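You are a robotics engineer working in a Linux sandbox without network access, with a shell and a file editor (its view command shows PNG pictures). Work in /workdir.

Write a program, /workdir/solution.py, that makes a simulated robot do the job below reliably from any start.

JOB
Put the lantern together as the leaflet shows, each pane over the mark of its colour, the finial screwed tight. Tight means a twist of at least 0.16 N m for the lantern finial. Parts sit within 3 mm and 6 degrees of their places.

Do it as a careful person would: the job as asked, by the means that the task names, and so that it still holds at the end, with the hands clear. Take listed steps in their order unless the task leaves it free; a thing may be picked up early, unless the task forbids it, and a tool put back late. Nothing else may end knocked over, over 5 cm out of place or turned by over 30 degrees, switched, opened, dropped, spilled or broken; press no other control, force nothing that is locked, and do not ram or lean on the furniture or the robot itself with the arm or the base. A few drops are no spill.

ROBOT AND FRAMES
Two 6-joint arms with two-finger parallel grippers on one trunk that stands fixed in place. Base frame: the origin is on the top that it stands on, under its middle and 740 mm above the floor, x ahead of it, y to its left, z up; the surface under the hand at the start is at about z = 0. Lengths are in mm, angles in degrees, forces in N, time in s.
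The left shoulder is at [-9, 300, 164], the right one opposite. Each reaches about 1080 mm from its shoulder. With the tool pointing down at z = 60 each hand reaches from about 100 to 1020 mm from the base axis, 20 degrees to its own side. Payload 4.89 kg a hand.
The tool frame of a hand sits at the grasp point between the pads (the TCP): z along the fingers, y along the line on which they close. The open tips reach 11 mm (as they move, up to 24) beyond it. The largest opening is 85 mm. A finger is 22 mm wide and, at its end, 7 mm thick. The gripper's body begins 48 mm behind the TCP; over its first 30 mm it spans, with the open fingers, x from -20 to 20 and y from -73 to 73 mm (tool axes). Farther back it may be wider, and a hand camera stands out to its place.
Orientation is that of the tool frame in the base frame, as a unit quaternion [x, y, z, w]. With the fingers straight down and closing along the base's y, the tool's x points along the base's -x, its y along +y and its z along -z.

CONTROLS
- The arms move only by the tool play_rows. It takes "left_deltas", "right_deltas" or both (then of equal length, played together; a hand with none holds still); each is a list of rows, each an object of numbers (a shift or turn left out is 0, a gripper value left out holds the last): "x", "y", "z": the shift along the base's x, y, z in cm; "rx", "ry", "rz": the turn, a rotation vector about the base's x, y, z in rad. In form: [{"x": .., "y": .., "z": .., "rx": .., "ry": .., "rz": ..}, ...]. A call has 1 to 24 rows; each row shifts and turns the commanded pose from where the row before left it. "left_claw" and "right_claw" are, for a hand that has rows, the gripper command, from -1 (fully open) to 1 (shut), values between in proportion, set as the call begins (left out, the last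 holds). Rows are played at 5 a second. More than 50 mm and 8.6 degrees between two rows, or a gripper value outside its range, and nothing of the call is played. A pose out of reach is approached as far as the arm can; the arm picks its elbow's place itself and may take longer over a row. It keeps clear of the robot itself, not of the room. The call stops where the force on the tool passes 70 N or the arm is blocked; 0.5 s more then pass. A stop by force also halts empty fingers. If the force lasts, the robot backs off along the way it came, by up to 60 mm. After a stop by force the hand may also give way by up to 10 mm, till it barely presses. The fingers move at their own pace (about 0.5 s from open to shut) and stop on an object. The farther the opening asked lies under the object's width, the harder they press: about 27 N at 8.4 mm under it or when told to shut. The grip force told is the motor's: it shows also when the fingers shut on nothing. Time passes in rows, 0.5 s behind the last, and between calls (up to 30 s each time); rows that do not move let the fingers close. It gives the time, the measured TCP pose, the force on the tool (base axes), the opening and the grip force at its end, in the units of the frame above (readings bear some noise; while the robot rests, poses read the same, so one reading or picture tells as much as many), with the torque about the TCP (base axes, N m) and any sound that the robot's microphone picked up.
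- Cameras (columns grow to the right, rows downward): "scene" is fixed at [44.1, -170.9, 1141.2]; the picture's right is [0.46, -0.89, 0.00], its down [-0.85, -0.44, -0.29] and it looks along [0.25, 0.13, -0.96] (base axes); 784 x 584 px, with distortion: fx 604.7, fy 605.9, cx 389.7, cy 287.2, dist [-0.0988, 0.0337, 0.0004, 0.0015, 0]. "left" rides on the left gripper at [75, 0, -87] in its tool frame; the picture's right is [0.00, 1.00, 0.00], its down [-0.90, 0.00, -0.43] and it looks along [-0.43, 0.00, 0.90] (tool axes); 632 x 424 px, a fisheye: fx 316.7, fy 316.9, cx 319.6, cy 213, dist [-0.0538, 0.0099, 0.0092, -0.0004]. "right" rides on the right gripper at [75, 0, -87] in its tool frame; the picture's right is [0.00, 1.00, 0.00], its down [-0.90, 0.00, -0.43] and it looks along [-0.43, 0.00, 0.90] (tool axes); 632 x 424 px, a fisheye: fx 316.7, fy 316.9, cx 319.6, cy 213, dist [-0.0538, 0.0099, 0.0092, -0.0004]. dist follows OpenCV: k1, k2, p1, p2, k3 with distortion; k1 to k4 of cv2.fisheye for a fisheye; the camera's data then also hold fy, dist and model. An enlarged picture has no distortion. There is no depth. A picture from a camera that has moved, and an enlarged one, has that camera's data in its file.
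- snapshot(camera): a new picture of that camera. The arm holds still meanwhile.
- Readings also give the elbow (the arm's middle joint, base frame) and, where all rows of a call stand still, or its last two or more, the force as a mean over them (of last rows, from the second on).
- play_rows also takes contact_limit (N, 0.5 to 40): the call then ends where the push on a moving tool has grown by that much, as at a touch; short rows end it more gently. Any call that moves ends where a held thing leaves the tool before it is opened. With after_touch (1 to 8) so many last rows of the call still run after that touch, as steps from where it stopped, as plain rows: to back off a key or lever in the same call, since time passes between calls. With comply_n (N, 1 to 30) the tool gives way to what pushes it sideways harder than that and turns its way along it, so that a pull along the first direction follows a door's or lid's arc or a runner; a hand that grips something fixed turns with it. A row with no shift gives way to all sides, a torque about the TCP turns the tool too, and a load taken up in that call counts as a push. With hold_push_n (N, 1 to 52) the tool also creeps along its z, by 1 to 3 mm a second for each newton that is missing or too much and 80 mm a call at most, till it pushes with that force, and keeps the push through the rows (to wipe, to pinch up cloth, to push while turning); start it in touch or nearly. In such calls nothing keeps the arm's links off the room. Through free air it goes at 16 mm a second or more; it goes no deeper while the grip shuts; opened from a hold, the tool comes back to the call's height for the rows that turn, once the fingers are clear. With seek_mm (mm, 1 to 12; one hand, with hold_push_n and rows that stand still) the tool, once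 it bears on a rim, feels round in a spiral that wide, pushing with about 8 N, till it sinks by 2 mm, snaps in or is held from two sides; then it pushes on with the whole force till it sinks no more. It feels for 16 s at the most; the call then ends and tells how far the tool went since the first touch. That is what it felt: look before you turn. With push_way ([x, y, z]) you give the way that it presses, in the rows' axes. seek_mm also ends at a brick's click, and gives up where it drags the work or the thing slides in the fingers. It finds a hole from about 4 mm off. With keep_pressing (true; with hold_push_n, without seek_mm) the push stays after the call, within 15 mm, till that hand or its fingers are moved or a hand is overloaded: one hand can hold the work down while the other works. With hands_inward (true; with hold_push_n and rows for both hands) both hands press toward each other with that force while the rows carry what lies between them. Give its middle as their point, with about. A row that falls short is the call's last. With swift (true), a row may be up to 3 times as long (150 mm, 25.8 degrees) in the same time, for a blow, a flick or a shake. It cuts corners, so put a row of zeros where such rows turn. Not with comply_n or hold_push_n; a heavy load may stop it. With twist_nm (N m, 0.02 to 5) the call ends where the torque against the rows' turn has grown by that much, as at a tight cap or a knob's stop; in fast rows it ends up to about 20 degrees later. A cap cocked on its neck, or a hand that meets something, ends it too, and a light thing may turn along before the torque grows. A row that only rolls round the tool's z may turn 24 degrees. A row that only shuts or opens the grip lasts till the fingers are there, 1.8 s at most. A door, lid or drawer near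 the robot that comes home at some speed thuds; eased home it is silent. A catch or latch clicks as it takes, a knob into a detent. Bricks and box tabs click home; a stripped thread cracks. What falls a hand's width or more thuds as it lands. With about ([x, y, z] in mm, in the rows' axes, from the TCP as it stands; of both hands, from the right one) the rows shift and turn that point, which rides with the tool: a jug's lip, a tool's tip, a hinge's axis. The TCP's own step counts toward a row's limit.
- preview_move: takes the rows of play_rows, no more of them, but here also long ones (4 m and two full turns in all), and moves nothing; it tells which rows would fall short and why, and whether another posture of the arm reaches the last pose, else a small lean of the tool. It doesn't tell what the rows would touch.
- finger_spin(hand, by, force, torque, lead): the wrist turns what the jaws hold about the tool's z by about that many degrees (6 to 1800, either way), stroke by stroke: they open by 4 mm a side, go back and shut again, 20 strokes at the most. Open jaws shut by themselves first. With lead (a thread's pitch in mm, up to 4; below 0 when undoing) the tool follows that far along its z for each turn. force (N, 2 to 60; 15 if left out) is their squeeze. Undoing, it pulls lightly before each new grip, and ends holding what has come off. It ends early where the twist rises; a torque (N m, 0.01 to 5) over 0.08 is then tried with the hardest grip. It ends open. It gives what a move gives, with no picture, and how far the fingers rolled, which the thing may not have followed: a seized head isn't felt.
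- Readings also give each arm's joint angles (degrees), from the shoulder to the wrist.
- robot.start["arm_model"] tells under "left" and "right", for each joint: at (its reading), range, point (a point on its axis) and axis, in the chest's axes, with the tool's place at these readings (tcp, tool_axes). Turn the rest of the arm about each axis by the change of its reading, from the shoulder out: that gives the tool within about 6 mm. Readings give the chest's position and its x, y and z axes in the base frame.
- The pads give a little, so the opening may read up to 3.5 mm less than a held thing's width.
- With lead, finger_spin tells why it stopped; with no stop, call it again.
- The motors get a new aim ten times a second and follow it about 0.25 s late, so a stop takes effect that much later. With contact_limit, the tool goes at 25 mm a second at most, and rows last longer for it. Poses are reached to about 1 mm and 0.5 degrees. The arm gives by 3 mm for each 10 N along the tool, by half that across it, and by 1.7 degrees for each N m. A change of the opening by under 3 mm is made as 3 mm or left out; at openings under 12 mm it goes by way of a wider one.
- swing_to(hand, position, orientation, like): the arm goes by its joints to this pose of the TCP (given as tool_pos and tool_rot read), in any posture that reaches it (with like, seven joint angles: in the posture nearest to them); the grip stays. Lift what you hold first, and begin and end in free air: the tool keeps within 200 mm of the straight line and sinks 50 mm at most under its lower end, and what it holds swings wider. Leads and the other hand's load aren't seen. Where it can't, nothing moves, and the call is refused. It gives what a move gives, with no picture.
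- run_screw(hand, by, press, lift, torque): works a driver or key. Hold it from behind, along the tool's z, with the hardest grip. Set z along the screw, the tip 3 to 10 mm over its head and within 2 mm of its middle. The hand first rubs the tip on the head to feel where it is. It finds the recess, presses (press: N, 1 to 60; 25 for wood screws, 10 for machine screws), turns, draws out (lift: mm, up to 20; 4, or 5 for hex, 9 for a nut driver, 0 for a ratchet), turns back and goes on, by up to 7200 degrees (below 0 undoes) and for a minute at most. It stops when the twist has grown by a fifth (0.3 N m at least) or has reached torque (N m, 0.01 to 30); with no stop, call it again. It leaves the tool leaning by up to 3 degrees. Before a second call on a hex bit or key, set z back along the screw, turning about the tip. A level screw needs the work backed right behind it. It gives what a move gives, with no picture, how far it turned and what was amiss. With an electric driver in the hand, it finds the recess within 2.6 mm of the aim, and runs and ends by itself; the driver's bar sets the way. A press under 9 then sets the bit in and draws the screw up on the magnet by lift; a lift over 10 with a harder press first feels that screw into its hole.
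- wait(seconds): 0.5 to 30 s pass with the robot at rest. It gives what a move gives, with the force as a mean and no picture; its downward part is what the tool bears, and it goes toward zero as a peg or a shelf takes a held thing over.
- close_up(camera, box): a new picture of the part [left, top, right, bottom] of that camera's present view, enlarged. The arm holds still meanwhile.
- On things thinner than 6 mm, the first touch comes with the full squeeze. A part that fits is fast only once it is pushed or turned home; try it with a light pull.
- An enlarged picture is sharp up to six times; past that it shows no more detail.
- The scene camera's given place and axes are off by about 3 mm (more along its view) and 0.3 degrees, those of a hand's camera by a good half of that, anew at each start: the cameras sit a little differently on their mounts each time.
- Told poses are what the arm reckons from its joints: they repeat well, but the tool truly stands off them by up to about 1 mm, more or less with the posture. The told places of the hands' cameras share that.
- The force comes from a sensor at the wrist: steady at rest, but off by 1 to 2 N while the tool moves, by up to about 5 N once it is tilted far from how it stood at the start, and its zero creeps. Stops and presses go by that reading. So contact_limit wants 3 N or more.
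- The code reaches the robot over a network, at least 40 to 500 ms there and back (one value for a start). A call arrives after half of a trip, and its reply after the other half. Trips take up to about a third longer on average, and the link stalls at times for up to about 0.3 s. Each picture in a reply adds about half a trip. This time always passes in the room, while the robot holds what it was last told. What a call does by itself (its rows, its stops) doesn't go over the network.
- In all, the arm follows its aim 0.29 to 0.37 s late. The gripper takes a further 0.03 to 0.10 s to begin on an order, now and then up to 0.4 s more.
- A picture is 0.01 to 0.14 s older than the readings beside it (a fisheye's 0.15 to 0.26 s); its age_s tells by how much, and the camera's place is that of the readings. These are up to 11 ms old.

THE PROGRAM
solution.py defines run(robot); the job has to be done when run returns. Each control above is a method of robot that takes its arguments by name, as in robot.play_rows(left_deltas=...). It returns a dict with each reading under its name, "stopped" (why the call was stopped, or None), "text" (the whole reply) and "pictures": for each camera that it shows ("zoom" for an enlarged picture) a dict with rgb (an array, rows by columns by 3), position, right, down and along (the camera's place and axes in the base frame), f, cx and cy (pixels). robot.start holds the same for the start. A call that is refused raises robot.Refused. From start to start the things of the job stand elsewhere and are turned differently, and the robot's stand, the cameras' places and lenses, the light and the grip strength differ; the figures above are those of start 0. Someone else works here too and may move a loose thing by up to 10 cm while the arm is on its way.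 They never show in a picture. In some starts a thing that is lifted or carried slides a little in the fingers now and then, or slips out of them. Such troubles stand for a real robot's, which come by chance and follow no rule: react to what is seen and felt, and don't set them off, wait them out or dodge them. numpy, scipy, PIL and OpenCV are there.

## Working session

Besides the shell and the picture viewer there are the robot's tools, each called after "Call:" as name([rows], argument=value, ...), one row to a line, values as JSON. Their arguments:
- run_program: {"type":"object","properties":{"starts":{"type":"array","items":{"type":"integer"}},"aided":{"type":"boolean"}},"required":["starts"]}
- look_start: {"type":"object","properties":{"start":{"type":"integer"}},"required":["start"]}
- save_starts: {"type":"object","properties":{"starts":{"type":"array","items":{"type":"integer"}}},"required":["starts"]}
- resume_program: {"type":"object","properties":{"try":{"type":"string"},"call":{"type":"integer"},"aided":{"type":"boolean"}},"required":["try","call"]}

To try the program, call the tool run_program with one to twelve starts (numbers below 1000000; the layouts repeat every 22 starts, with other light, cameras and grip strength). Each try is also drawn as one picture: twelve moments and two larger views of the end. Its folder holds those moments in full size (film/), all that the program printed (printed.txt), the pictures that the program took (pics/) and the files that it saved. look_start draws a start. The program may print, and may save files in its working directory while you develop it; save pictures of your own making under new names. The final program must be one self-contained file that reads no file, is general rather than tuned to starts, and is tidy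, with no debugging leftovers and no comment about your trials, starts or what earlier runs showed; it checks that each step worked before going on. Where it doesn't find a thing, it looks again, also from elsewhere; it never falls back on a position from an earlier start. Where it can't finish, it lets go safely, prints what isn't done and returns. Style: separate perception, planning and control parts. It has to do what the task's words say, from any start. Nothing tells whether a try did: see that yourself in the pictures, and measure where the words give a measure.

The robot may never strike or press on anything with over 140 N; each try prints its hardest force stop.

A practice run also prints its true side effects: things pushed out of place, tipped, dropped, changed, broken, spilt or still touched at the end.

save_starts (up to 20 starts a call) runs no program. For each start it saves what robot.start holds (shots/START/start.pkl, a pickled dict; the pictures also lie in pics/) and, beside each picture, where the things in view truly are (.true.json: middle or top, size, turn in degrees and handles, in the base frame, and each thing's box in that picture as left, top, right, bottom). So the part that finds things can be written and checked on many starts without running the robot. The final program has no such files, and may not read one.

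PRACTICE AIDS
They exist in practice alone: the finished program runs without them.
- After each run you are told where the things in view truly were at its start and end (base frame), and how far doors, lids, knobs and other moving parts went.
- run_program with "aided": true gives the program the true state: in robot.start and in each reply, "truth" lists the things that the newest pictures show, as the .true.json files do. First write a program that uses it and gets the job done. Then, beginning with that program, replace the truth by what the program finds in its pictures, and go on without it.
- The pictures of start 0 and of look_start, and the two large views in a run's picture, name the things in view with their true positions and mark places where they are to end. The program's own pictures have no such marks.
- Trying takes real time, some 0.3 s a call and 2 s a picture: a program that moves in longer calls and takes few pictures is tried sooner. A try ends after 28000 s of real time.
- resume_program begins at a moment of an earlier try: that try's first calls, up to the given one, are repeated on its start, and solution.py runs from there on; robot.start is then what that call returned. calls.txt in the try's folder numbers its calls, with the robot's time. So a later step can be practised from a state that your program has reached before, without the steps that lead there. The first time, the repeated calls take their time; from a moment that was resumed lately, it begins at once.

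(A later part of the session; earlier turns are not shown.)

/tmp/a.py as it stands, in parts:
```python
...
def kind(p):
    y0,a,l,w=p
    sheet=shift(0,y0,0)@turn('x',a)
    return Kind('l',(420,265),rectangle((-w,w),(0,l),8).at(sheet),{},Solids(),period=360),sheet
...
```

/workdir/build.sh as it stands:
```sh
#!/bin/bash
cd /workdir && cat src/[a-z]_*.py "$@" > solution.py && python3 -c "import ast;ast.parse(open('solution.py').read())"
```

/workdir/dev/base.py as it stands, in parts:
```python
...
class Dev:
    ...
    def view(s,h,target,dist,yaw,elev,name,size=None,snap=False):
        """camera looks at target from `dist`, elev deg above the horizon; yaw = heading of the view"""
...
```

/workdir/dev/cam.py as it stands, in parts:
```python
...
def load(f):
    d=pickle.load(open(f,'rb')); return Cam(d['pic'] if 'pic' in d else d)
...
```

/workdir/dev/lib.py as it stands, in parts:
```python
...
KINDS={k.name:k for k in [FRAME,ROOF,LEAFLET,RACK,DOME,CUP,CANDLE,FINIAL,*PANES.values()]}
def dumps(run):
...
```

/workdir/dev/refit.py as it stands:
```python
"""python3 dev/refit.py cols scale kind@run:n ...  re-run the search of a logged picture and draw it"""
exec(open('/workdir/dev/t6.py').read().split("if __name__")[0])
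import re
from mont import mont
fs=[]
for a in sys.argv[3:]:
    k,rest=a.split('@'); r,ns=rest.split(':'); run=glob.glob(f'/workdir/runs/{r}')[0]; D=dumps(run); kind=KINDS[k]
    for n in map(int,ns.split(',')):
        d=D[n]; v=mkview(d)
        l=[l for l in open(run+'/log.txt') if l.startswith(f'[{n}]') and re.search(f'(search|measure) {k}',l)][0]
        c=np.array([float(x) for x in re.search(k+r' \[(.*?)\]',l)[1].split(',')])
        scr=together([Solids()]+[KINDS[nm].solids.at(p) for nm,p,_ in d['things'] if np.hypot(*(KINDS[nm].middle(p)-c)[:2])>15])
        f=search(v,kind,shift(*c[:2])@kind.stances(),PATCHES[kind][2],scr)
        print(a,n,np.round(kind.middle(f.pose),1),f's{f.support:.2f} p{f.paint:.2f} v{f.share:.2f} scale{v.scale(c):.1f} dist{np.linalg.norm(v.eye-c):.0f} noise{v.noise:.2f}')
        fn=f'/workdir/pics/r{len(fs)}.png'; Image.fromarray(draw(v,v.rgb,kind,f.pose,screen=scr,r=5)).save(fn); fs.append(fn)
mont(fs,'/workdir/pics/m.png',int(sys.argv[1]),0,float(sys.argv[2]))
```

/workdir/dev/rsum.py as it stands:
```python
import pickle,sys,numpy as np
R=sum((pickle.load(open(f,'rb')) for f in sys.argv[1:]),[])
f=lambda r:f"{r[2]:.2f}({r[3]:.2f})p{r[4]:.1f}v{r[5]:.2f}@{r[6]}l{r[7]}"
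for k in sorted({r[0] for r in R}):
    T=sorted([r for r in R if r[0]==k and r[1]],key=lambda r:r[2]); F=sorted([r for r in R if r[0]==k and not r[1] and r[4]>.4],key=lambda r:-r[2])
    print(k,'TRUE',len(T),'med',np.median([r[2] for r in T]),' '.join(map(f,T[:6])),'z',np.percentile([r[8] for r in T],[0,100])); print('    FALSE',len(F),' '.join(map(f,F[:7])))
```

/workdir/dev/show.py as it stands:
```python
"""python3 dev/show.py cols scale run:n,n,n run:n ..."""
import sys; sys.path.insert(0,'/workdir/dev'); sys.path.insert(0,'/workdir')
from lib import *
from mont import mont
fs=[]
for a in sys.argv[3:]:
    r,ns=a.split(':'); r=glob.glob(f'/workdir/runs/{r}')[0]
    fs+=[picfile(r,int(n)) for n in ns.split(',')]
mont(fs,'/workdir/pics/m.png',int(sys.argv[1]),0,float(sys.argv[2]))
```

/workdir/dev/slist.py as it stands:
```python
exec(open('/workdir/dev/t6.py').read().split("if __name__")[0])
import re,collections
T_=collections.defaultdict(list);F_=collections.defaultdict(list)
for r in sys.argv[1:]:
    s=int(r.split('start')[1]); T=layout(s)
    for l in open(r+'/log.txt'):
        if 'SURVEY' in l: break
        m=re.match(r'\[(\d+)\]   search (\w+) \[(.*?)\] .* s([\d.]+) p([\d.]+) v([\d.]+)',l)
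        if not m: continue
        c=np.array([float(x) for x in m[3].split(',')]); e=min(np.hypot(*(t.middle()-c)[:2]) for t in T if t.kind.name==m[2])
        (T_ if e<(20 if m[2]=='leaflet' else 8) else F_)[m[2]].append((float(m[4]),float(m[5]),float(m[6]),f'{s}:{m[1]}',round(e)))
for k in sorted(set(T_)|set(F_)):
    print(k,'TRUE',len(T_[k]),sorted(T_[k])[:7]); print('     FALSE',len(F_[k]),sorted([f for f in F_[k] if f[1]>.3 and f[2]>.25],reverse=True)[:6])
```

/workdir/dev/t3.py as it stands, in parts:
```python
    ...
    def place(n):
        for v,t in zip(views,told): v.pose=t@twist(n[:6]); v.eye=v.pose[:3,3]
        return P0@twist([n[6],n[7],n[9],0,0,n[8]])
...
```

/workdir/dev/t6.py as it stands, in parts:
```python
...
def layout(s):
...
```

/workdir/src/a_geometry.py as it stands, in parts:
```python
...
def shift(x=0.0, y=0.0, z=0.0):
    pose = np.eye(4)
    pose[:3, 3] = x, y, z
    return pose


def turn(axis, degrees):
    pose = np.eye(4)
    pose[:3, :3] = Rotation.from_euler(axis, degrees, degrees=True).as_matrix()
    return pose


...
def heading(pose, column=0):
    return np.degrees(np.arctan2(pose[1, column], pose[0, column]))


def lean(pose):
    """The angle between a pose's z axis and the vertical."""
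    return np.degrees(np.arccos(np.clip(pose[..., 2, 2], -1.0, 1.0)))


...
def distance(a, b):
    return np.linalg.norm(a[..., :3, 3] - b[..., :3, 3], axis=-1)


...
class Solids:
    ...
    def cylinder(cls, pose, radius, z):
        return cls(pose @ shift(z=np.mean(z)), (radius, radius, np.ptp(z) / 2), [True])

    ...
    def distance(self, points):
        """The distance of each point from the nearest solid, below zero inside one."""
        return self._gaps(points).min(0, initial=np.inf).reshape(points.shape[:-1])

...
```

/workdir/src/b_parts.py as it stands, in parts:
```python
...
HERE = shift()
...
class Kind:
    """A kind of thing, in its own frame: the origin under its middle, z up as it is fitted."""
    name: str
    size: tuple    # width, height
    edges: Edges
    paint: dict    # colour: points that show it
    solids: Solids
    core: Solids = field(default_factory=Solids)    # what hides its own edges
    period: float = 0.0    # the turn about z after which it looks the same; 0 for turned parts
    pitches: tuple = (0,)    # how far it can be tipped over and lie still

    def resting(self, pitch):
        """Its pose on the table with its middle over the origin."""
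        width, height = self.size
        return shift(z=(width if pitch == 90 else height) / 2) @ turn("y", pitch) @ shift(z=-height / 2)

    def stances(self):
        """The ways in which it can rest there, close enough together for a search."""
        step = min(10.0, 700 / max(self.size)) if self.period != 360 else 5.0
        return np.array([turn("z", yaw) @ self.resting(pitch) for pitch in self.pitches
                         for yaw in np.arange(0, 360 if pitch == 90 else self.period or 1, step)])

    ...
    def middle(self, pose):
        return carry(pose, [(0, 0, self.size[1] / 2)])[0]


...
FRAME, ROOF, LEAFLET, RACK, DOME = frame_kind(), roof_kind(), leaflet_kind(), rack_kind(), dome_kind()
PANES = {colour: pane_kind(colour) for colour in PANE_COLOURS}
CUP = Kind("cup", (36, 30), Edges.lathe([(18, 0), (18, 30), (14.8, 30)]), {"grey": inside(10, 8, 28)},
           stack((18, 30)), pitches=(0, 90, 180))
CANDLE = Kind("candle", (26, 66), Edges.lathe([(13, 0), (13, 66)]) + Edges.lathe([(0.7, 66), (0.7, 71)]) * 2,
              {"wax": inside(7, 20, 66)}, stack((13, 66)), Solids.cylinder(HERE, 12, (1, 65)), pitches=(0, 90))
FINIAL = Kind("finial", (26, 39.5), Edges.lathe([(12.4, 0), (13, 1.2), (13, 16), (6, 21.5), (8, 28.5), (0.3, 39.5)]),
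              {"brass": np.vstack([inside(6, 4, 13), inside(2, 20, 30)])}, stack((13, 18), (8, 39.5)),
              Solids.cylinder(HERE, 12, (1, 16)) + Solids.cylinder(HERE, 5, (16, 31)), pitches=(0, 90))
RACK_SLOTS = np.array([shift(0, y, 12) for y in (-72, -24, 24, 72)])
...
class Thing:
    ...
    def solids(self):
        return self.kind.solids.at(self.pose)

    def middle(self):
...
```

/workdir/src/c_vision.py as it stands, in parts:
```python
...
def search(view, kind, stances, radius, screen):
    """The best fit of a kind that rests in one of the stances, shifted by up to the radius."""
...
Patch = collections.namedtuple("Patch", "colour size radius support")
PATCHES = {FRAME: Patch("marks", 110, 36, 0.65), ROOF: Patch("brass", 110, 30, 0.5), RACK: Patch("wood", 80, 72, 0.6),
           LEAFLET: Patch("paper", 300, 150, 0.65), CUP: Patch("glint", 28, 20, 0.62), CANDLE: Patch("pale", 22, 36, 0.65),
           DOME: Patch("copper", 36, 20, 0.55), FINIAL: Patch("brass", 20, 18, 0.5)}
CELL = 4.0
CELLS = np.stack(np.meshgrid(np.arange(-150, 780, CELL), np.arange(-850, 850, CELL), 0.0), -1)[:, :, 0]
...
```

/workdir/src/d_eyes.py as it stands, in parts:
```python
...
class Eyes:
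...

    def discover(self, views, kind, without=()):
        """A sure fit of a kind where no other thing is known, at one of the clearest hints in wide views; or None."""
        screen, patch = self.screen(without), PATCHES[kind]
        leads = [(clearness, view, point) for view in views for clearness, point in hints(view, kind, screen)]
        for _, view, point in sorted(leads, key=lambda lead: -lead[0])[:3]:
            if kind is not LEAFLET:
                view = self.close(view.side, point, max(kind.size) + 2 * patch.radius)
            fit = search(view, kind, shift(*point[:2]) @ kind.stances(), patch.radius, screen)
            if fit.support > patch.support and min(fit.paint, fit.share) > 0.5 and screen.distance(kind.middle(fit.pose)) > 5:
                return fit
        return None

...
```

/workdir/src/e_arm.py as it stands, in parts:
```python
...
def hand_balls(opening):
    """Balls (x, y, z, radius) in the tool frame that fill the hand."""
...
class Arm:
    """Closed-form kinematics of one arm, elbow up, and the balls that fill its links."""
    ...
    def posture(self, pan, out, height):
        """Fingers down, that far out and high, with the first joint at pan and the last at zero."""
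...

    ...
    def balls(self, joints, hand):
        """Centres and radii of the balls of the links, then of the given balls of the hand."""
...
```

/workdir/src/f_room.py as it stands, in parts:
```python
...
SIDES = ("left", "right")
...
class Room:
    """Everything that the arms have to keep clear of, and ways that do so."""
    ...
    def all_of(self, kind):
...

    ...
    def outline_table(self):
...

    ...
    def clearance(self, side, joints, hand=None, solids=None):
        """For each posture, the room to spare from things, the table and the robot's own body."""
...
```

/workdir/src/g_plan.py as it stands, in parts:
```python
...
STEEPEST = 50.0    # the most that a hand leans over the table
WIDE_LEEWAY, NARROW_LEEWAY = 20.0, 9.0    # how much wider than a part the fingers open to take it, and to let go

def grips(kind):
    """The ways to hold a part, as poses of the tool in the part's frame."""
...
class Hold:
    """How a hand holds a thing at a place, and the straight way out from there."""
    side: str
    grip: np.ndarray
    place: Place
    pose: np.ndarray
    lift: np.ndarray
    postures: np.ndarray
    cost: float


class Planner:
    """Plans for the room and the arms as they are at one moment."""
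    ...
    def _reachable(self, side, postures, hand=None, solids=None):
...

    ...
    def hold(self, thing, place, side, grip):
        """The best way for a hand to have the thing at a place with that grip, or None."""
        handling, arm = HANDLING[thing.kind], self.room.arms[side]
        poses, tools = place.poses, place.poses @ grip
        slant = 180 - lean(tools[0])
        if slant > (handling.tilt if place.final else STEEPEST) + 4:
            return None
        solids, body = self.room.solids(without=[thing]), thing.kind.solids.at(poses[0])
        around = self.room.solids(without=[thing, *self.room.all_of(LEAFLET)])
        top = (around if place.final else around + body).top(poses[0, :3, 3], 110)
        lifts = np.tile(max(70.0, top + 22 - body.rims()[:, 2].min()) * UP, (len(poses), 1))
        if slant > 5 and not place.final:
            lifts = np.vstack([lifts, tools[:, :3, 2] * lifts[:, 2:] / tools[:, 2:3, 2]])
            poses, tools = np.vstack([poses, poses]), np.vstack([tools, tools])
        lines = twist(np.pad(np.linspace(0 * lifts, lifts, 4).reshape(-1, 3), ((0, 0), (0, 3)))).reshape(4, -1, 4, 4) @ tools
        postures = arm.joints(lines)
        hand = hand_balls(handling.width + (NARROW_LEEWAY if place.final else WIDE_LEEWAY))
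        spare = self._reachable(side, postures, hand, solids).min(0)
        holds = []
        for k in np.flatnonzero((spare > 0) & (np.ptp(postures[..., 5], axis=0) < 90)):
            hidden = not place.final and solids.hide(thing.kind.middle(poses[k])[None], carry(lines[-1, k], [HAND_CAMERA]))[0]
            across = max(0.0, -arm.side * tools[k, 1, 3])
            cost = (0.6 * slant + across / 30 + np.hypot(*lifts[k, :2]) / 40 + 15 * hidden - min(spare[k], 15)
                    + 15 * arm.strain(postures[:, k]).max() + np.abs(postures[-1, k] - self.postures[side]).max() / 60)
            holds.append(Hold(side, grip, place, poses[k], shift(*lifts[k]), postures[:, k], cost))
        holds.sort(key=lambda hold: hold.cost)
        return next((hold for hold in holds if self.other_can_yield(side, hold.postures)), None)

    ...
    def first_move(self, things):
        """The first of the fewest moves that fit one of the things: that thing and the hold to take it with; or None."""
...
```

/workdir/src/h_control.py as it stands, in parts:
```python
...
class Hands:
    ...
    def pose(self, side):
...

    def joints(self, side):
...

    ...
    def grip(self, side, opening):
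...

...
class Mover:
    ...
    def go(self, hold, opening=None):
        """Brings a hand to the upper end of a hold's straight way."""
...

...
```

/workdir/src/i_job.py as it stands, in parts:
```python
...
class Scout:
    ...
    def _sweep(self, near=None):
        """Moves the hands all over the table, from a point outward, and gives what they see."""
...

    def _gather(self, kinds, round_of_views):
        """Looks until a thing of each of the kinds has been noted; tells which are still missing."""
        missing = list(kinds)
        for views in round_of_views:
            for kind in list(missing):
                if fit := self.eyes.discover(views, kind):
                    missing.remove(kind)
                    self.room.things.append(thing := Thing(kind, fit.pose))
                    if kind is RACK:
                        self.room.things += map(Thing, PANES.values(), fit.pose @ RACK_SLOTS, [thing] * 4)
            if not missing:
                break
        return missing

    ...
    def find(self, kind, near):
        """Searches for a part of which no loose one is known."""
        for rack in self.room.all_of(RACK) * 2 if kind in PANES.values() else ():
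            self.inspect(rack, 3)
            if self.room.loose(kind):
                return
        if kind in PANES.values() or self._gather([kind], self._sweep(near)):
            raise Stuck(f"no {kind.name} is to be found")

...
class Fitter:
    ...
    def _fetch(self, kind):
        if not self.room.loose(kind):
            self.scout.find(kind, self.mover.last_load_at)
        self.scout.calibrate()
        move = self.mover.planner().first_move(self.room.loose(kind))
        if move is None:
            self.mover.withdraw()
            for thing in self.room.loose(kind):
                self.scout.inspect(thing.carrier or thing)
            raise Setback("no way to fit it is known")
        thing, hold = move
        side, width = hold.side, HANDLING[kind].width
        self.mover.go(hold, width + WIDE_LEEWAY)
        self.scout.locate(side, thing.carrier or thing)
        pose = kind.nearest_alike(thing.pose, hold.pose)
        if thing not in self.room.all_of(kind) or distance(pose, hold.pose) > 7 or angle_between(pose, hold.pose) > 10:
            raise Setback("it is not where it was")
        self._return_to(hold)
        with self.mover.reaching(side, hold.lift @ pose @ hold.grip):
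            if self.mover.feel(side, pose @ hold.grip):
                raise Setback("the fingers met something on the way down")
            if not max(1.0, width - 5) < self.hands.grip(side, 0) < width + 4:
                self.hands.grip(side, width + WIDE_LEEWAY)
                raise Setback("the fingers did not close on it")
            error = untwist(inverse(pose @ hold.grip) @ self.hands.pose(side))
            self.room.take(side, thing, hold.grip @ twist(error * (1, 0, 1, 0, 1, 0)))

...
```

View /workdir/pics/m.png

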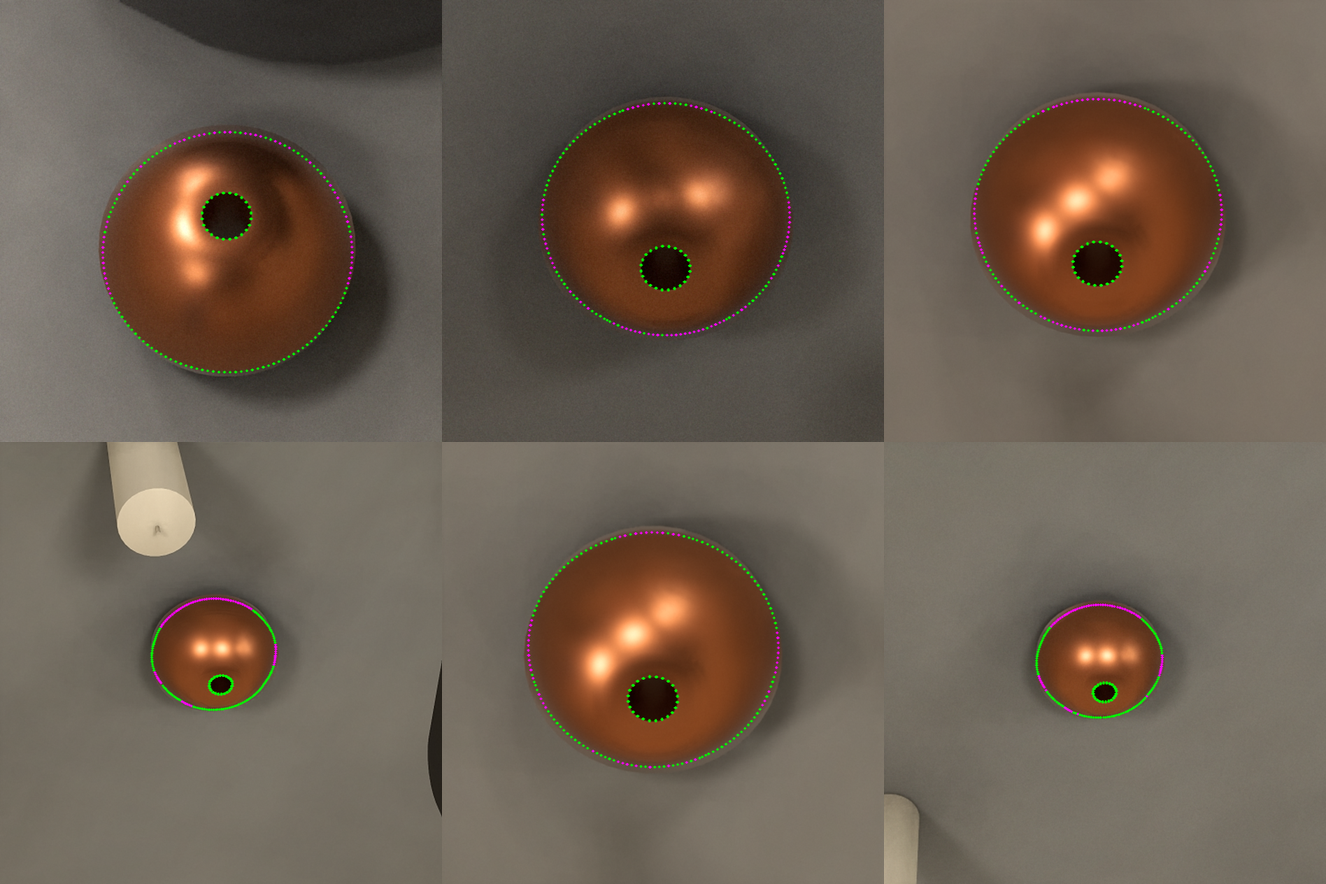

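```bash
cd /workdir && python3 - <<'EOF'
p='src/c_vision.py'; s=open(p).read()
a=s.index('PATCHES = {'); b=s.index('CELL = 4.0')
s=s[:a]+'''PATCHES = {FRAME: Patch("marks", 110, 36, 0.65), ROOF: Patch("brass", 110, 30, 0.55), RACK: Patch("wood", 80, 72, 0.55),
           LEAFLET: Patch("paper", 300, 150, 0.65), CUP: Patch("glint", 28, 20, 0.6), CANDLE: Patch("pale", 22, 36, 0.68),
           DOME: Patch("copper", 36, 20, 0.42), FINIAL: Patch("brass", 20, 18, 0.48)}
'''+s[b:]
open(p,'w').write(s)
p='src/b_parts.py'; s=open(p).read()
s=s.replace("    pitches: tuple = (0,)    # how far it can be tipped over and lie still","    pitches: tuple = (0,)    # how far it can be tipped over and lie still, the usual way first")
s=s.replace('''    def stances(self):
        """The ways in which it can rest there, close enough together for a search."""''','''    def stances(self, fallen=True):
        """The ways in which it can rest there, or just the usual ones, close enough together for a search."""''')
s=s.replace("@ self.resting(pitch) for pitch in self.pitches\n","@ self.resting(pitch) for pitch in self.pitches[:None if fallen else 1]\n")
s=s.replace("Solids.cylinder(HERE, 5, (16, 31)), pitches=(0, 90))","Solids.cylinder(HERE, 5, (16, 31)), pitches=(90, 0))")
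open(p,'w').write(s)
p='src/d_eyes.py'; s=open(p).read()
s=s.replace("def discover(self, views, kind, without=()):","def discover(self, views, kind, without=(), fallen=True):")
s=s.replace("shift(*point[:2]) @ kind.stances(), patch.radius","shift(*point[:2]) @ kind.stances(fallen), patch.radius")
open(p,'w').write(s)
p='src/i_job.py'; s=open(p).read()
s=s.replace("def _gather(self, kinds, round_of_views):","def _gather(self, kinds, round_of_views, fallen=False):")
s=s.replace("if fit := self.eyes.discover(views, kind):","if fit := self.eyes.discover(views, kind, fallen=fallen):")
s=s.replace("self._gather([kind], self._sweep(near)):","self._gather([kind], self._sweep(near), fallen=True):")
open(p,'w').write(s)
EOF
grep "finial" runs/032_start183/log.txt | cut -c1-140 | head -8; python3 dev/show.py 2 1.0 032_start183:57,401
cat > dev/t15.py <<'EOF'
exec(open('/workdir/dev/t6.py').read().split("if __name__")[0])
def room_at(run,n=None):
    D=dumps(run); d=D[n or max(D)]; R=Room(pickle.load(open('/workdir/shots/0/start.pkl','rb')))
    R.things=[Thing(KINDS[nm],p) for nm,p,_ in d['things']]
    fr=R.all_of(FRAME)[0]
    for t,(_,_,f) in zip(R.things,d['things']):
        if f: t.carrier=fr
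        elif t.kind in PANES.values(): t.carrier=min(R.all_of(RACK),key=lambda r:distance(r.pose,t.pose))
    R.outline_table(); return R
if __name__=='__main__':
    R=room_at('032_start183'); f=R.all_of(FINIAL)[0]; print(f.middle(),f.pose[:3,2])
    hand=hand_balls(26+WIDE_LEEWAY); sol=R.solids([f])
    for side in SIDES:
        for g in grips(FINIAL):
            tool=f.pose@g; sl=180-lean(tool)
            if sl>54: continue
            q=R.arms[side].joints(tool); c,r=R.arms[side].balls(q,hand)
            tr=R.trunk.distance(c[5:])-r[5:]; th=sol.distance(c)-r; ta=c[:,2]-r
            print(side,f'slant{sl:.0f} dir{heading(-tool,2):.0f} cam{"under" if tool[2,0]<0 else "over"}',np.round(q),f'trunk{tr.min():.0f}@{tr.argmin()+5} things{th.min():.0f}@{th.argmin()} table{ta[r>10].min():.0f} clr{R.clearance(side,q[None],hand,sol)[0]:.0f}')
    print(len(Arm.LINK_BALLS),hand[:9])
EOF
python3 dev/t15.py
```

```text
[57]   search finial [83.9, -1.1, 12.8] yaw-123.3 lean90.0 s0.80 p1.00 v0.99 m156 GOOD pic57 err[-1.1, 0.9, -0.2] T(yaw-136 tilt90)
[64] SURVEY leaflet [529.0, 321.0]; frame [242.0, 175.0]; rack [278.0, -19.0]; yellow pane [281.0, 53.0]; red pane [279.0, 5.0]; blue pane [
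[395]   search finial [89.5, 9.2, 13.0] yaw-1.4 lean90.0 s0.35 p0.56 v0.69 m-5 bad pic395 err[4.5, 11.2, 0.0] T(yaw-136 tilt90)
[395]   measure finial [89.5, 9.2, 13.0] yaw-1.4 lean90.0 s0.35 p0.56 v0.69 m-5 bad pic395 err[4.5, 11.2, 0.0] T(yaw-136 tilt90)
[397]   search finial [89.5, 9.0, 13.0] yaw-1.6 lean90.0 s0.36 p0.56 v0.69 m-4 bad pic397 err[4.5, 11.0, 0.0] T(yaw-136 tilt90)
[398]   search finial [182.2, 148.8, 13.0] yaw59.2 lean90.0 s0.37 p0.00 v0.28 m-0 bad pic398 err[97.2, 150.8, 0.0] T(yaw-136 tilt90)
[401]   search finial [83.7, -1.4, 12.6] yaw-122.6 lean90.0 s0.72 p0.96 v1.00 m76 GOOD pic401 err[-1.3, 0.6, -0.4] T(yaw-136 tilt90)
[401]   measure finial [83.7, -1.4, 12.6] yaw-122.6 lean90.0 s0.72 p0.96 v1.00 m76 GOOD pic401 err[-1.3, 0.6, -0.4] T(yaw-136 tilt90)
[83.74469787 -1.60260168 12.60677604] [-5.38117463e-01 -8.42869857e-01  2.22044605e-16]
left slant50 dir-123 camover [ 85.  32. 103.  92. 118. -27.] trunk-40@46 things111@0 table28 clr-51
left slant50 dir-123 camunder [ 85.  32. 103.  92. 118. 153.] trunk-40@57 things111@0 table5 clr-51
left slant45 dir-123 camover [ 84.  29. 106.  97. 116. -30.] trunk-38@46 things111@0 table31 clr-49
left slant45 dir-123 camunder [ 84.  29. 106.  97. 116. 150.] trunk-38@57 things111@0 table18 clr-49
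left slant40 dir-123 camover [ 83.  26. 109. 102. 114. -33.] trunk-32@46 things111@0 table35 clr-43
left slant40 dir-123 camunder [ 83.  26. 109. 102. 114. 147.] trunk-32@57 things111@0 table31 clr-43
left slant30 dir-123 camover [ 80.  20. 116. 114. 110. -39.] trunk-32@47 things111@0 table36 clr-43
left slant30 dir-123 camunder [ 80.  20. 116. 114. 110. 141.] trunk-32@58 things111@0 table36 clr-43
left slant15 dir-123 camover [ 74.  13. 126. 129. 101. -47.] trunk-24@47 things77@23 table39 clr-35
left slant15 dir-123 camunder [ 74.  13. 126. 129. 101. 133.] trunk-24@58 things77@23 table39 clr-35
left slant0 dir-90 camover [ 67.   8. 135. 144.  90. -55.] trunk-17@46 things27@23 table39 clr-28
left slant0 dir-90 camover [ 67.   8. 135. 144.  90. 125.] trunk-17@57 things27@23 table39 clr-28
left slant15 dir57 camunder [ 58.   5. 144. 156.  77. -63.] trunk-1@46 things17@23 table39 clr-12
left slant15 dir57 camover [ 58.   5. 144. 156.  77. 117.] trunk-1@57 things17@23 table39 clr-12
left slant30 dir57 camunder [ 48.   6. 152. 167.  61. -73.] trunk10@37 things10@33 table36 clr-1
left slant30 dir57 camover [ 48.   6. 152. 167.  61. 107.] trunk10@49 things30@35 table36 clr-1
left slant45 dir57 camunder [ 36.  13. 158. 175.  45. -85.] trunk12@37 things-16@28 table17 clr-inf
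left slant45 dir57 camover [ 36.  13. 158. 175.  45.  95.] trunk12@49 things-16@28 table30 clr-inf
right slant50 dir-123 camover [  77.   42.  156.  246.  105. -167.] trunk-40@46 things127@56 table28 clr-51
right slant50 dir-123 camunder [ 77.  42. 156. 246. 105.  13.] trunk-40@57 things127@45 table5 clr-51
right slant45 dir-123 camover [  76.   34.  156.  233.  103. -167.] trunk-38@46 things126@56 table31 clr-49
right slant45 dir-123 camunder [ 76.  34. 156. 233. 103.  13.] trunk-38@57 things126@45 table18 clr-49
right slant40 dir-123 camover [  75.   27.  155.  220.  101. -166.] trunk-32@46 things125@56 table35 clr-43
right slant40 dir-123 camunder [ 75.  27. 155. 220. 101.  14.] trunk-32@57 things125@45 table31 clr-43
right slant30 dir-123 camover [  73.   16.  152.  197.   98. -167.] trunk-32@47 things118@33 table36 clr-43
right slant30 dir-123 camunder [ 73.  16. 152. 197.  98.  13.] trunk-32@58 things121@45 table36 clr-43
right slant15 dir-123 camover [  70.    9.  144.  167.   93. -168.] trunk-24@47 things80@33 table39 clr-35
right slant15 dir-123 camunder [ 70.   9. 144. 167.  93.  12.] trunk-24@58 things114@35 table39 clr-35
right slant0 dir-90 camover [  68.   10.  134.  143.   90. -170.] trunk-17@46 things47@33 table39 clr-28
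right slant0 dir-90 camover [ 68.  10. 134. 143.  90.  10.] trunk-17@57 things82@35 table39 clr-28
right slant15 dir57 camunder [  66.   14.  123.  123.   88. -171.] trunk-1@46 things21@33 table39 clr-inf
right slant15 dir57 camover [ 66.  14. 123. 123.  88.   9.] trunk-1@57 things53@35 table39 clr-12
right slant30 dir57 camunder [  65.   22.  112.  104.   86. -173.] trunk10@37 things10@33 table36 clr-inf
right slant30 dir57 camover [ 65.  22. 112. 104.  86.   7.] trunk10@49 things30@35 table36 clr-1
right slant45 dir57 camunder [  65.   31.  101.   87.   85. -175.] trunk12@37 things-16@28 table17 clr-inf
right slant45 dir57 camover [ 65.  31. 101.  87.  85.   5.] trunk12@49 things-16@28 table30 clr-17
28 [[   0.    0. -285.   42.]
 [   0.    0. -242.   42.]
 [   0.    0. -200.   42.]
 [   0.    0. -160.   42.]
 [   0.    0. -122.   39.]
 [  83.    0. -101.   22.]
 [  55.    0. -118.   12.]
 [ -42.    0. -103.   27.]
 [   0.    0.  -70.   24.]]
```

View /workdir/pics/m.png

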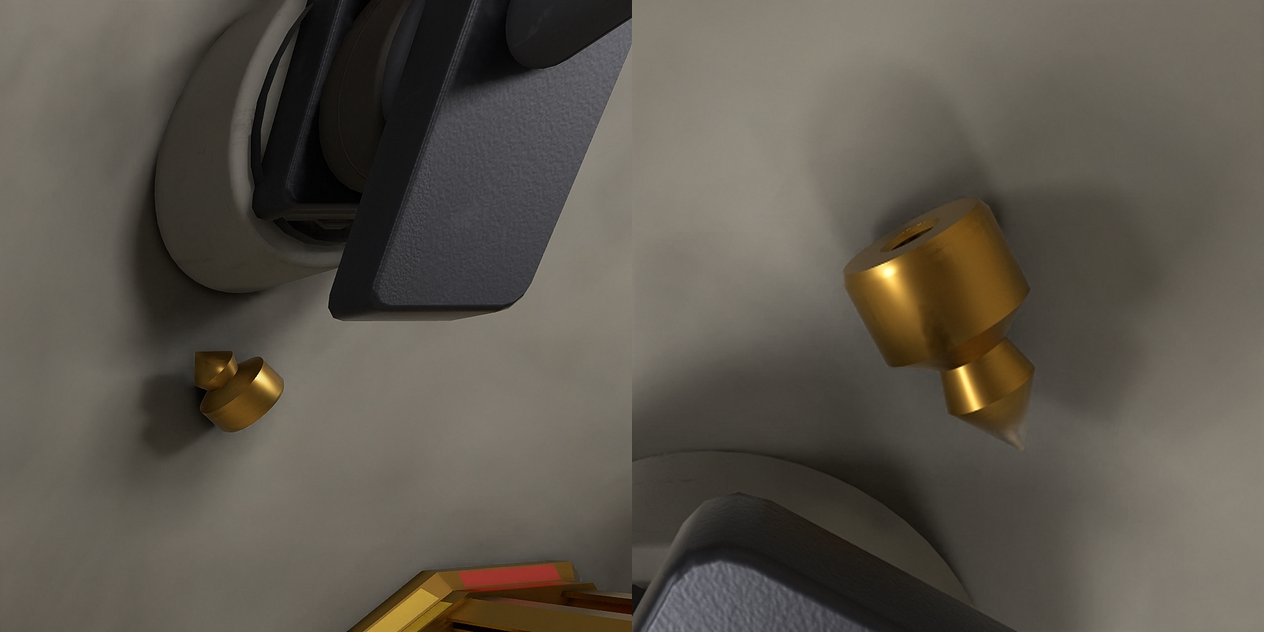

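```bash
cd /workdir && python3 - <<'EOF'
p='src/g_plan.py'; s=open(p).read()
s=s.replace("WIDE_LEEWAY, NARROW_LEEWAY = 20.0, 9.0    # how much wider than a part the fingers open to take it, and to let go",
"NARROW_LEEWAY, WIDE_LEEWAY = 9.0, 20.0    # how much wider than a part the fingers open, at least and where there is room")
s=s.replace('''    postures: np.ndarray
    cost: float
''','''    postures: np.ndarray
    opening: float
    cost: float
''')
s=s.replace('''        hand = hand_balls(handling.width + (NARROW_LEEWAY if place.final else WIDE_LEEWAY))
        spare = self._reachable(side, postures, hand, solids).min(0)
''','''        spare = self._reachable(side, postures, hand_balls(handling.width + NARROW_LEEWAY), solids).min(0)
        openings = handling.width + np.clip(NARROW_LEEWAY + 2 * spare - 4, NARROW_LEEWAY, WIDE_LEEWAY)
''')
s=s.replace("- min(spare[k], 15)\n","- min(spare[k], 18)\n")
s=s.replace("shift(*lifts[k]), postures[:, k], cost))","shift(*lifts[k]), postures[:, k], openings[k], cost))")
open(p,'w').write(s)
p='src/i_job.py'; s=open(p).read()
s=s.replace("self.mover.go(hold, width + WIDE_LEEWAY)","self.mover.go(hold, hold.opening)")
s=s.replace("self.hands.grip(side, width + WIDE_LEEWAY)","self.hands.grip(side, hold.opening)")
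open(p,'w').write(s)
EOF
cat > dev/t16.py <<'EOF'
exec(open('/workdir/dev/t15.py').read().split("if __name__")[0])
R=room_at('032_start183'); f=R.all_of(FINIAL)[0]
P=Planner(R,{s:R.arms[s].posture(-20,380,380) for s in SIDES})
base=f.pose.copy(); m=f.middle()
for dy in (0,)+tuple(range(15,360,15)):
    f.pose=shift(*m)@turn('z',dy)@shift(*-m)@base; t0=time.time()
    mv=P.first_move([f]); print(dy,f'axis{heading(f.pose,2):.0f}',mv and (mv[1].side,round(180-lean(mv[1].grip)),round(180-lean(mv[1].pose@mv[1].grip)),round(mv[1].opening),np.round(mv[1].lift[:3,3]),round(mv[1].cost)),f'{time.time()-t0:.0f}s',flush=True)
EOF
timeout 550 python3 dev/t16.py
```

```text
Traceback (most recent call last):
  File "/workdir/dev/t16.py", line 1, in <module>
    exec(open('/workdir/dev/t15.py').read().split("if __name__")[0])
    ~~~~^^^^^^^^^^^^^^^^^^^^^^^^^^^^^^^^^^^^^^^^^^^^^^^^^^^^^^^^^^^^
  File "<string>", line 1
    exec(open('/workdir/dev/t6.py').read().split("
                                                 ^
SyntaxError: unterminated string literal (detected at line 1)
```

```bash
cd /workdir && python3 - <<'EOF'
s=open('dev/t6.py').read().split("if __name__")[0]
t=open('dev/t15.py').read().split('\n',1)[1].split("if __name__")[0]
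open('dev/lib2.py','w').write(s+t)
u=open('dev/t16.py').read().split('\n',1)[1]
open('dev/t16.py','w').write("exec(open('/workdir/dev/lib2.py').read())\n"+u)
EOF
timeout 550 python3 dev/t16.py
```

```text
0 axis-123 ('right', 120, 30, 35, array([22., 34., 70.]), 21) 16s
15 axis-108 None 19s
30 axis-93 None 19s
45 axis-78 None 19s
60 axis-63 None 19s
75 axis-48 None 18s
90 axis-33 None 19s
105 axis-18 ('right', 50, 40, 39, array([ 56., -18.,  70.]), 28) 8s
120 axis-3 ('right', 50, 40, 46, array([59., -3., 70.]), 24) 8s
135 axis12 ('right', 45, 45, 41, array([68., 15., 70.]), 25) 8s
150 axis27 None 18s
165 axis42 None 18s
180 axis57 None 18s
195 axis72 None 18s
210 axis87 None 18s
225 axis102 None 18s
240 axis117 ('left', 120, 30, 35, array([ 19., -36.,  70.]), 21) 15s
255 axis132 ('left', 120, 30, 43, array([ 27., -30.,  70.]), 15) 15s
270 axis147 ('left', 120, 30, 46, array([ 34., -22.,  70.]), 10) 15s
285 axis162 ('left', 105, 15, 35, array([18., -6., 70.]), 10) 15s
300 axis177 ('left', 105, 15, 35, array([ 0.,  0., 70.]), 10) 16s
315 axis-168 ('right', 105, 15, 35, array([18.,  4., 70.]), 10) 16s
330 axis-153 ('right', 105, 15, 35, array([17.,  9., 70.]), 11) 16s
345 axis-138 ('right', 120, 30, 35, array([30., 27., 70.]), 19) 16s
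```

```bash
cd /workdir && ./build.sh dev/log.py && python3 -c "import ast;ast.parse(open('solution.py').read())"
```

```text
(no output)
```

Call:
run_program(starts=[205,187,210,190,191,192], aided=true)

```text
start 205: the program ran to its end; ended at 1432 s after 425 calls; force stops 0; side effects: none; picture: runs/033_start205/film.png
truly, at the start (base frame, mm): lantern frame middle [243.0, 174.0, 58.0], turned -86.0 degrees; lantern pane middle [280.0, 3.0, 58.0], turned -3.0 degrees; lantern pane middle [187.0, 360.0, 58.0], turned -16.0 degrees; lantern roof middle [193.0, 654.0, 61.0], turned 84.0 degrees; lantern pane middle [174.0, 313.0, 58.0], turned -16.0 degrees; lantern pane middle [282.0, 51.0, 58.0], turned -3.0 degrees; lantern candle middle [324.0, -238.0, 36.0], turned 141.0 degrees; lantern pane middle [200.0, 406.0, 58.0], turned -16.0 degrees; lantern pane middle [278.0, -45.0, 58.0], turned -3.0 degrees; lantern pane middle [213.0, 452.0, 58.0], turned -16.0 degrees; candle cup middle [489.0, -9.0, 15.0], turned -163.0 degrees; lantern dome middle [416.0, -206.0, 17.0], turned 170.0 degrees; lantern pane middle [275.0, -93.0, 58.0], turned -3.0 degrees; lantern finial middle [85.0, -2.0, 13.0], turned -136.0 degrees; pane holder middle [194.0, 383.0, 14.0], turned -106.0 degrees; leaflet middle [530.0, 323.0, 133.0], turned -93.0 degrees
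truly, at the end (base frame, mm): lantern frame middle [243.0, 174.0, 58.0], turned -86.0 degrees; lantern pane middle [305.0, 178.0, 70.0], turned -86.0 degrees; lantern pane middle [195.0, 214.0, 70.0], turned -130.0 degrees; lantern roof middle [243.0, 174.0, 168.0], turned -39.0 degrees; lantern pane middle [180.0, 168.0, 70.0], turned -86.0 degrees; lantern pane middle [203.0, 126.0, 70.0], turned -40.0 degrees; lantern candle middle [244.0, 173.0, 65.0], turned 142.0 degrees; lantern pane middle [237.0, 236.0, 70.0], turned -176.0 degrees; lantern pane middle [290.0, 133.0, 70.0], turned 49.0 degrees; lantern pane middle [284.0, 221.0, 70.0], turned -40.0 degrees; candle cup middle [243.0, 173.0, 39.0], turned -128.0 degrees; lantern dome middle [242.0, 174.0, 199.0], turned -138.0 degrees; lantern pane middle [247.0, 112.0, 70.0], turned 4.0 degrees; lantern finial middle [243.0, 174.0, 235.0], turned 51.0 degrees; leaflet middle [530.0, 323.0, 133.0], turned -93.0 degrees
finial: no way to fit it is known

start 187: the program ran to its end; ended at 1215 s after 409 calls; force stops 0; side effects: none; picture: runs/033_start187/film.png
truly, at the start (base frame, mm): lantern frame middle [344.0, 3.0, 58.0], turned 99.0 degrees; lantern pane middle [249.0, -203.0, 58.0], turned -2.0 degrees; lantern pane middle [166.0, 169.0, 58.0], turned 12.0 degrees; lantern roof middle [301.0, 410.0, 61.0], turned -62.0 degrees; lantern pane middle [175.0, 122.0, 58.0], turned 12.0 degrees; lantern pane middle [251.0, -155.0, 58.0], turned -2.0 degrees; lantern candle middle [415.0, -198.0, 36.0], turned -141.0 degrees; lantern pane middle [156.0, 216.0, 58.0], turned 12.0 degrees; lantern pane middle [247.0, -251.0, 58.0], turned -2.0 degrees; lantern pane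 middle [146.0, 263.0, 58.0], turned 12.0 degrees; candle cup middle [66.0, -254.0, 15.0], turned -52.0 degrees; lantern dome middle [450.0, -387.0, 17.0], turned 103.0 degrees; lantern pane middle [245.0, -299.0, 58.0], turned -2.0 degrees; lantern finial middle [343.0, -281.0, 13.0], turned 17.0 degrees; leaflet middle [579.0, 17.0, 133.0], turned -89.0 degrees
truly, at the end (base frame, mm): lantern frame middle [344.0, 4.0, 58.0], turned 100.0 degrees; lantern pane middle [283.0, -6.0, 70.0], turned 100.0 degrees; lantern pane middle [293.0, 39.0, 70.0], turned 54.0 degrees; lantern roof middle [343.0, 4.0, 168.0], turned -80.0 degrees; lantern pane middle [404.0, 13.0, 70.0], turned -80.0 degrees; lantern pane middle [307.0, -46.0, 70.0], turned -35.0 degrees; lantern candle middle [344.0, 3.0, 65.0], turned -120.0 degrees; lantern pane middle [354.0, -57.0, 70.0], turned 10.0 degrees; lantern pane middle [394.0, -32.0, 70.0], turned 54.0 degrees; lantern pane middle [379.0, 55.0, 70.0], turned -35.0 degrees; candle cup middle [344.0, 3.0, 39.0], turned 3.0 degrees; lantern dome middle [343.0, 4.0, 199.0], turned -176.0 degrees; lantern pane middle [333.0, 64.0, 70.0], turned 9.0 degrees; lantern finial middle [343.0, 4.0, 235.0], turned 124.0 degrees

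start 210: the program ran to its end; ended at 1230 s after 390 calls; force stops 0; side effects: none; picture: runs/033_start210/film.png
truly, at the start (base frame, mm): lantern frame middle [235.0, -156.0, 58.0], turned 13.0 degrees; lantern pane middle [279.0, -352.0, 58.0], turned 37.0 degrees; lantern pane middle [136.0, 53.0, 58.0], turned 20.0 degrees; lantern roof middle [270.0, 374.0, 61.0], turned -117.0 degrees; lantern pane middle [152.0, 8.0, 58.0], turned 20.0 degrees; lantern pane middle [250.0, -314.0, 58.0], turned 37.0 degrees; lantern candle middle [75.0, -671.0, 36.0], turned 6.0 degrees; lantern pane middle [119.0, 98.0, 58.0], turned 20.0 degrees; lantern pane middle [308.0, -391.0, 58.0], turned 37.0 degrees; lantern pane middle [103.0, 143.0, 58.0], turned 20.0 degrees; candle cup middle [496.0, -605.0, 15.0], turned -154.0 degrees; lantern dome middle [412.0, -527.0, 17.0], turned -66.0 degrees; lantern pane middle [337.0, -429.0, 58.0], turned 37.0 degrees; lantern finial middle [144.0, -582.0, 13.0], turned -28.0 degrees; leaflet middle [509.0, -173.0, 133.0], turned -84.0 degrees; pane holder middle [293.0, -371.0, 14.0], turned -53.0 degrees
truly, at the end (base frame, mm): lantern frame middle [234.0, -155.0, 58.0], turned 12.0 degrees; lantern pane middle [248.0, -215.0, 70.0], turned 12.0 degrees; lantern pane middle [267.0, -102.0, 70.0], turned -33.0 degrees; lantern roof middle [234.0, -155.0, 168.0], turned -121.0 degrees; lantern pane middle [221.0, -94.0, 70.0], turned 12.0 degrees; lantern pane middle [286.0, -189.0, 70.0], turned 57.0 degrees; lantern pane middle [294.0, -141.0, 70.0], turned -78.0 degrees; lantern pane middle [200.0, -207.0, 70.0], turned -33.0 degrees; lantern pane middle [182.0, -121.0, 70.0], turned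 57.0 degrees; lantern dome middle [234.0, -155.0, 199.0], turned -23.0 degrees; lantern pane middle [173.0, -169.0, 70.0], turned 103.0 degrees; lantern finial middle [234.0, -155.0, 235.0], turned 119.0 degrees; leaflet middle [509.0, -173.0, 133.0], turned -84.0 degrees; pane holder middle [293.0, -371.0, 14.0], turned -53.0 degrees

start 190: the program ran to its end; ended at 1890 s after 997 calls; force stops 0; side effects: ln candle is still touched; picture: runs/033_start190/film.png
truly, at the start (base frame, mm): lantern frame middle [203.0, -9.0, 58.0], turned 1.0 degrees; lantern pane middle [222.0, -212.0, 58.0], turned -19.0 degrees; lantern pane middle [188.0, 168.0, 58.0], turned -22.0 degrees; lantern roof middle [328.0, 398.0, 61.0], turned -94.0 degrees; lantern pane middle [169.0, 124.0, 58.0], turned -22.0 degrees; lantern pane middle [238.0, -167.0, 58.0], turned -19.0 degrees; lantern candle middle [204.0, -411.0, 36.0], turned -81.0 degrees; lantern pane middle [206.0, 213.0, 58.0], turned -22.0 degrees; lantern pane middle [206.0, -257.0, 58.0], turned -19.0 degrees; lantern pane middle [224.0, 257.0, 58.0], turned -22.0 degrees; candle cup middle [337.0, -337.0, 15.0], turned 133.0 degrees; lantern dome middle [527.0, -378.0, 17.0], turned 96.0 degrees; lantern pane middle [190.0, -303.0, 58.0], turned -19.0 degrees; lantern finial middle [422.0, -149.0, 13.0], turned 55.0 degrees; leaflet middle [578.0, -85.0, 133.0], turned -86.0 degrees
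truly, at the end (base frame, mm): lantern frame middle [203.0, -8.0, 58.0], turned 1.0 degrees; lantern pane middle [222.0, -212.0, 58.0], turned -19.0 degrees; lantern pane middle [188.0, 168.0, 58.0], turned -22.0 degrees; lantern roof middle [328.0, 398.0, 61.0], turned -94.0 degrees; lantern pane middle [169.0, 124.0, 58.0], turned -22.0 degrees; lantern pane middle [238.0, -167.0, 58.0], turned -19.0 degrees; lantern candle middle [462.0, 426.0, 328.0], turned 98.0 degrees; lantern pane middle [206.0, 213.0, 58.0], turned -22.0 degrees; lantern pane middle [206.0, -257.0, 58.0], turned -19.0 degrees; lantern pane middle [224.0, 257.0, 58.0], turned -22.0 degrees; candle cup middle [203.0, -8.0, 39.0], turned -177.0 degrees; lantern dome middle [527.0, -378.0, 17.0], turned 96.0 degrees; lantern pane middle [190.0, -303.0, 58.0], turned -19.0 degrees; lantern finial middle [422.0, -149.0, 13.0], turned 55.0 degrees
candle: it does not go home
candle: it does not go home
candle: it does not go home
candle: it does not go home
candle: it does not go home
candle: it does not go home
candle: it does not go home
candle: it does not go home
candle: it does not go home
candle: it does not go home
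candle: it does not go home
candle: it does not go home
Stopped: the candle could not be fitted. Not done: candle, red pane, red pane, yellow pane, yellow pane, green pane, green pane, blue pane, blue pane, roof, dome, finial.

start 191: the program ran to its end; ended at 1285 s after 392 calls; force stops 0; side effects: none; picture: runs/033_start191/film.png
truly, at the start (base frame, mm): lantern frame middle [350.0, -89.0, 58.0], turned -61.0 degrees; lantern pane middle [221.0, -293.0, 58.0], turned 3.0 degrees; lantern pane middle [149.0, -14.0, 58.0], turned 3.0 degrees; lantern roof middle [252.0, 408.0, 61.0], turned -31.0 degrees; lantern pane middle [152.0, -62.0, 58.0], turned 3.0 degrees; lantern pane middle [218.0, -245.0, 58.0], turned 3.0 degrees; lantern candle middle [380.0, -342.0, 36.0], turned 100.0 degrees; lantern pane middle [147.0, 34.0, 58.0], turned 3.0 degrees; lantern pane middle [224.0, -341.0, 58.0], turned 3.0 degrees; lantern pane middle [144.0, 82.0, 58.0], turned 3.0 degrees; candle cup middle [301.0, -551.0, 15.0], turned 111.0 degrees; lantern dome middle [380.0, -254.0, 17.0], turned 11.0 degrees; lantern pane middle [226.0, -389.0, 58.0], turned 3.0 degrees; lantern finial middle [350.0, -487.0, 13.0], turned 172.0 degrees; leaflet middle [583.0, -186.0, 133.0], turned -86.0 degrees; pane holder middle [222.0, -317.0, 14.0], turned -87.0 degrees
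truly, at the end (base frame, mm): lantern frame middle [350.0, -89.0, 58.0], turned -61.0 degrees; lantern pane middle [297.0, -119.0, 70.0], turned -61.0 degrees; lantern pane middle [410.0, -105.0, 70.0], turned 74.0 degrees; lantern roof middle [350.0, -89.0, 168.0], turned -60.0 degrees; lantern pane middle [404.0, -58.0, 70.0], turned -61.0 degrees; lantern pane middle [334.0, -148.0, 70.0], turned -16.0 degrees; lantern candle middle [350.0, -89.0, 65.0], turned 178.0 degrees; lantern pane middle [320.0, -35.0, 70.0], turned 29.0 degrees; lantern pane middle [291.0, -73.0, 70.0], turned 74.0 degrees; lantern pane middle [367.0, -28.0, 70.0], turned -16.0 degrees; candle cup middle [350.0, -89.0, 39.0], turned 154.0 degrees; lantern dome middle [350.0, -89.0, 199.0], turned 21.0 degrees; lantern pane middle [381.0, -144.0, 70.0], turned 29.0 degrees; lantern finial middle [350.0, -89.0, 235.0], turned -13.0 degrees; leaflet middle [583.0, -186.0, 133.0], turned -86.0 degrees

start 192: the program ran to its end; ended at 1258 s after 412 calls; force stops 0; side effects: none; picture: runs/033_start192/film.png
truly, at the start (base frame, mm): lantern frame middle [223.0, 18.0, 58.0], turned -88.0 degrees; lantern pane middle [334.0, -149.0, 58.0], turned -1.0 degrees; lantern pane middle [384.0, 178.0, 58.0], turned -7.0 degrees; lantern roof middle [213.0, 363.0, 61.0], turned 73.0 degrees; lantern pane middle [378.0, 131.0, 58.0], turned -7.0 degrees; lantern pane middle [335.0, -101.0, 58.0], turned -1.0 degrees; lantern candle middle [150.0, -108.0, 36.0], turned 52.0 degrees; lantern pane middle [390.0, 226.0, 58.0], turned -7.0 degrees; lantern pane middle [333.0, -197.0, 58.0], turned -1.0 degrees; lantern pane middle [396.0, 273.0, 58.0], turned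 -7.0 degrees; lantern dome middle [323.0, -572.0, 17.0], turned -174.0 degrees; lantern pane middle [332.0, -245.0, 58.0], turned -1.0 degrees; lantern finial middle [306.0, -428.0, 13.0], turned -59.0 degrees; leaflet middle [641.0, 27.0, 133.0], turned -86.0 degrees; pane holder middle [334.0, -173.0, 14.0], turned -91.0 degrees; pane holder middle [387.0, 202.0, 14.0], turned -97.0 degrees
truly, at the end (base frame, mm): lantern frame middle [222.0, 17.0, 58.0], turned -87.0 degrees; lantern pane middle [160.0, 13.0, 70.0], turned 93.0 degrees; lantern pane middle [176.0, 58.0, 70.0], turned -132.0 degrees; lantern roof middle [222.0, 17.0, 168.0], turned 48.0 degrees; lantern pane middle [285.0, 21.0, 70.0], turned -87.0 degrees; lantern pane middle [181.0, -30.0, 70.0], turned -42.0 degrees; lantern candle middle [223.0, 16.0, 65.0], turned 81.0 degrees; lantern pane middle [219.0, 79.0, 70.0], turned 3.0 degrees; lantern pane middle [269.0, -25.0, 70.0], turned 48.0 degrees; lantern pane middle [264.0, 63.0, 70.0], turned -42.0 degrees; candle cup middle [222.0, 16.0, 39.0], turned 76.0 degrees; lantern dome middle [222.0, 16.0, 199.0], turned -94.0 degrees; lantern pane middle [226.0, -45.0, 70.0], turned 3.0 degrees; lantern finial middle [222.0, 17.0, 235.0], turned 52.0 degrees; pane holder middle [387.0, 202.0, 14.0], turned -97.0 degrees
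```

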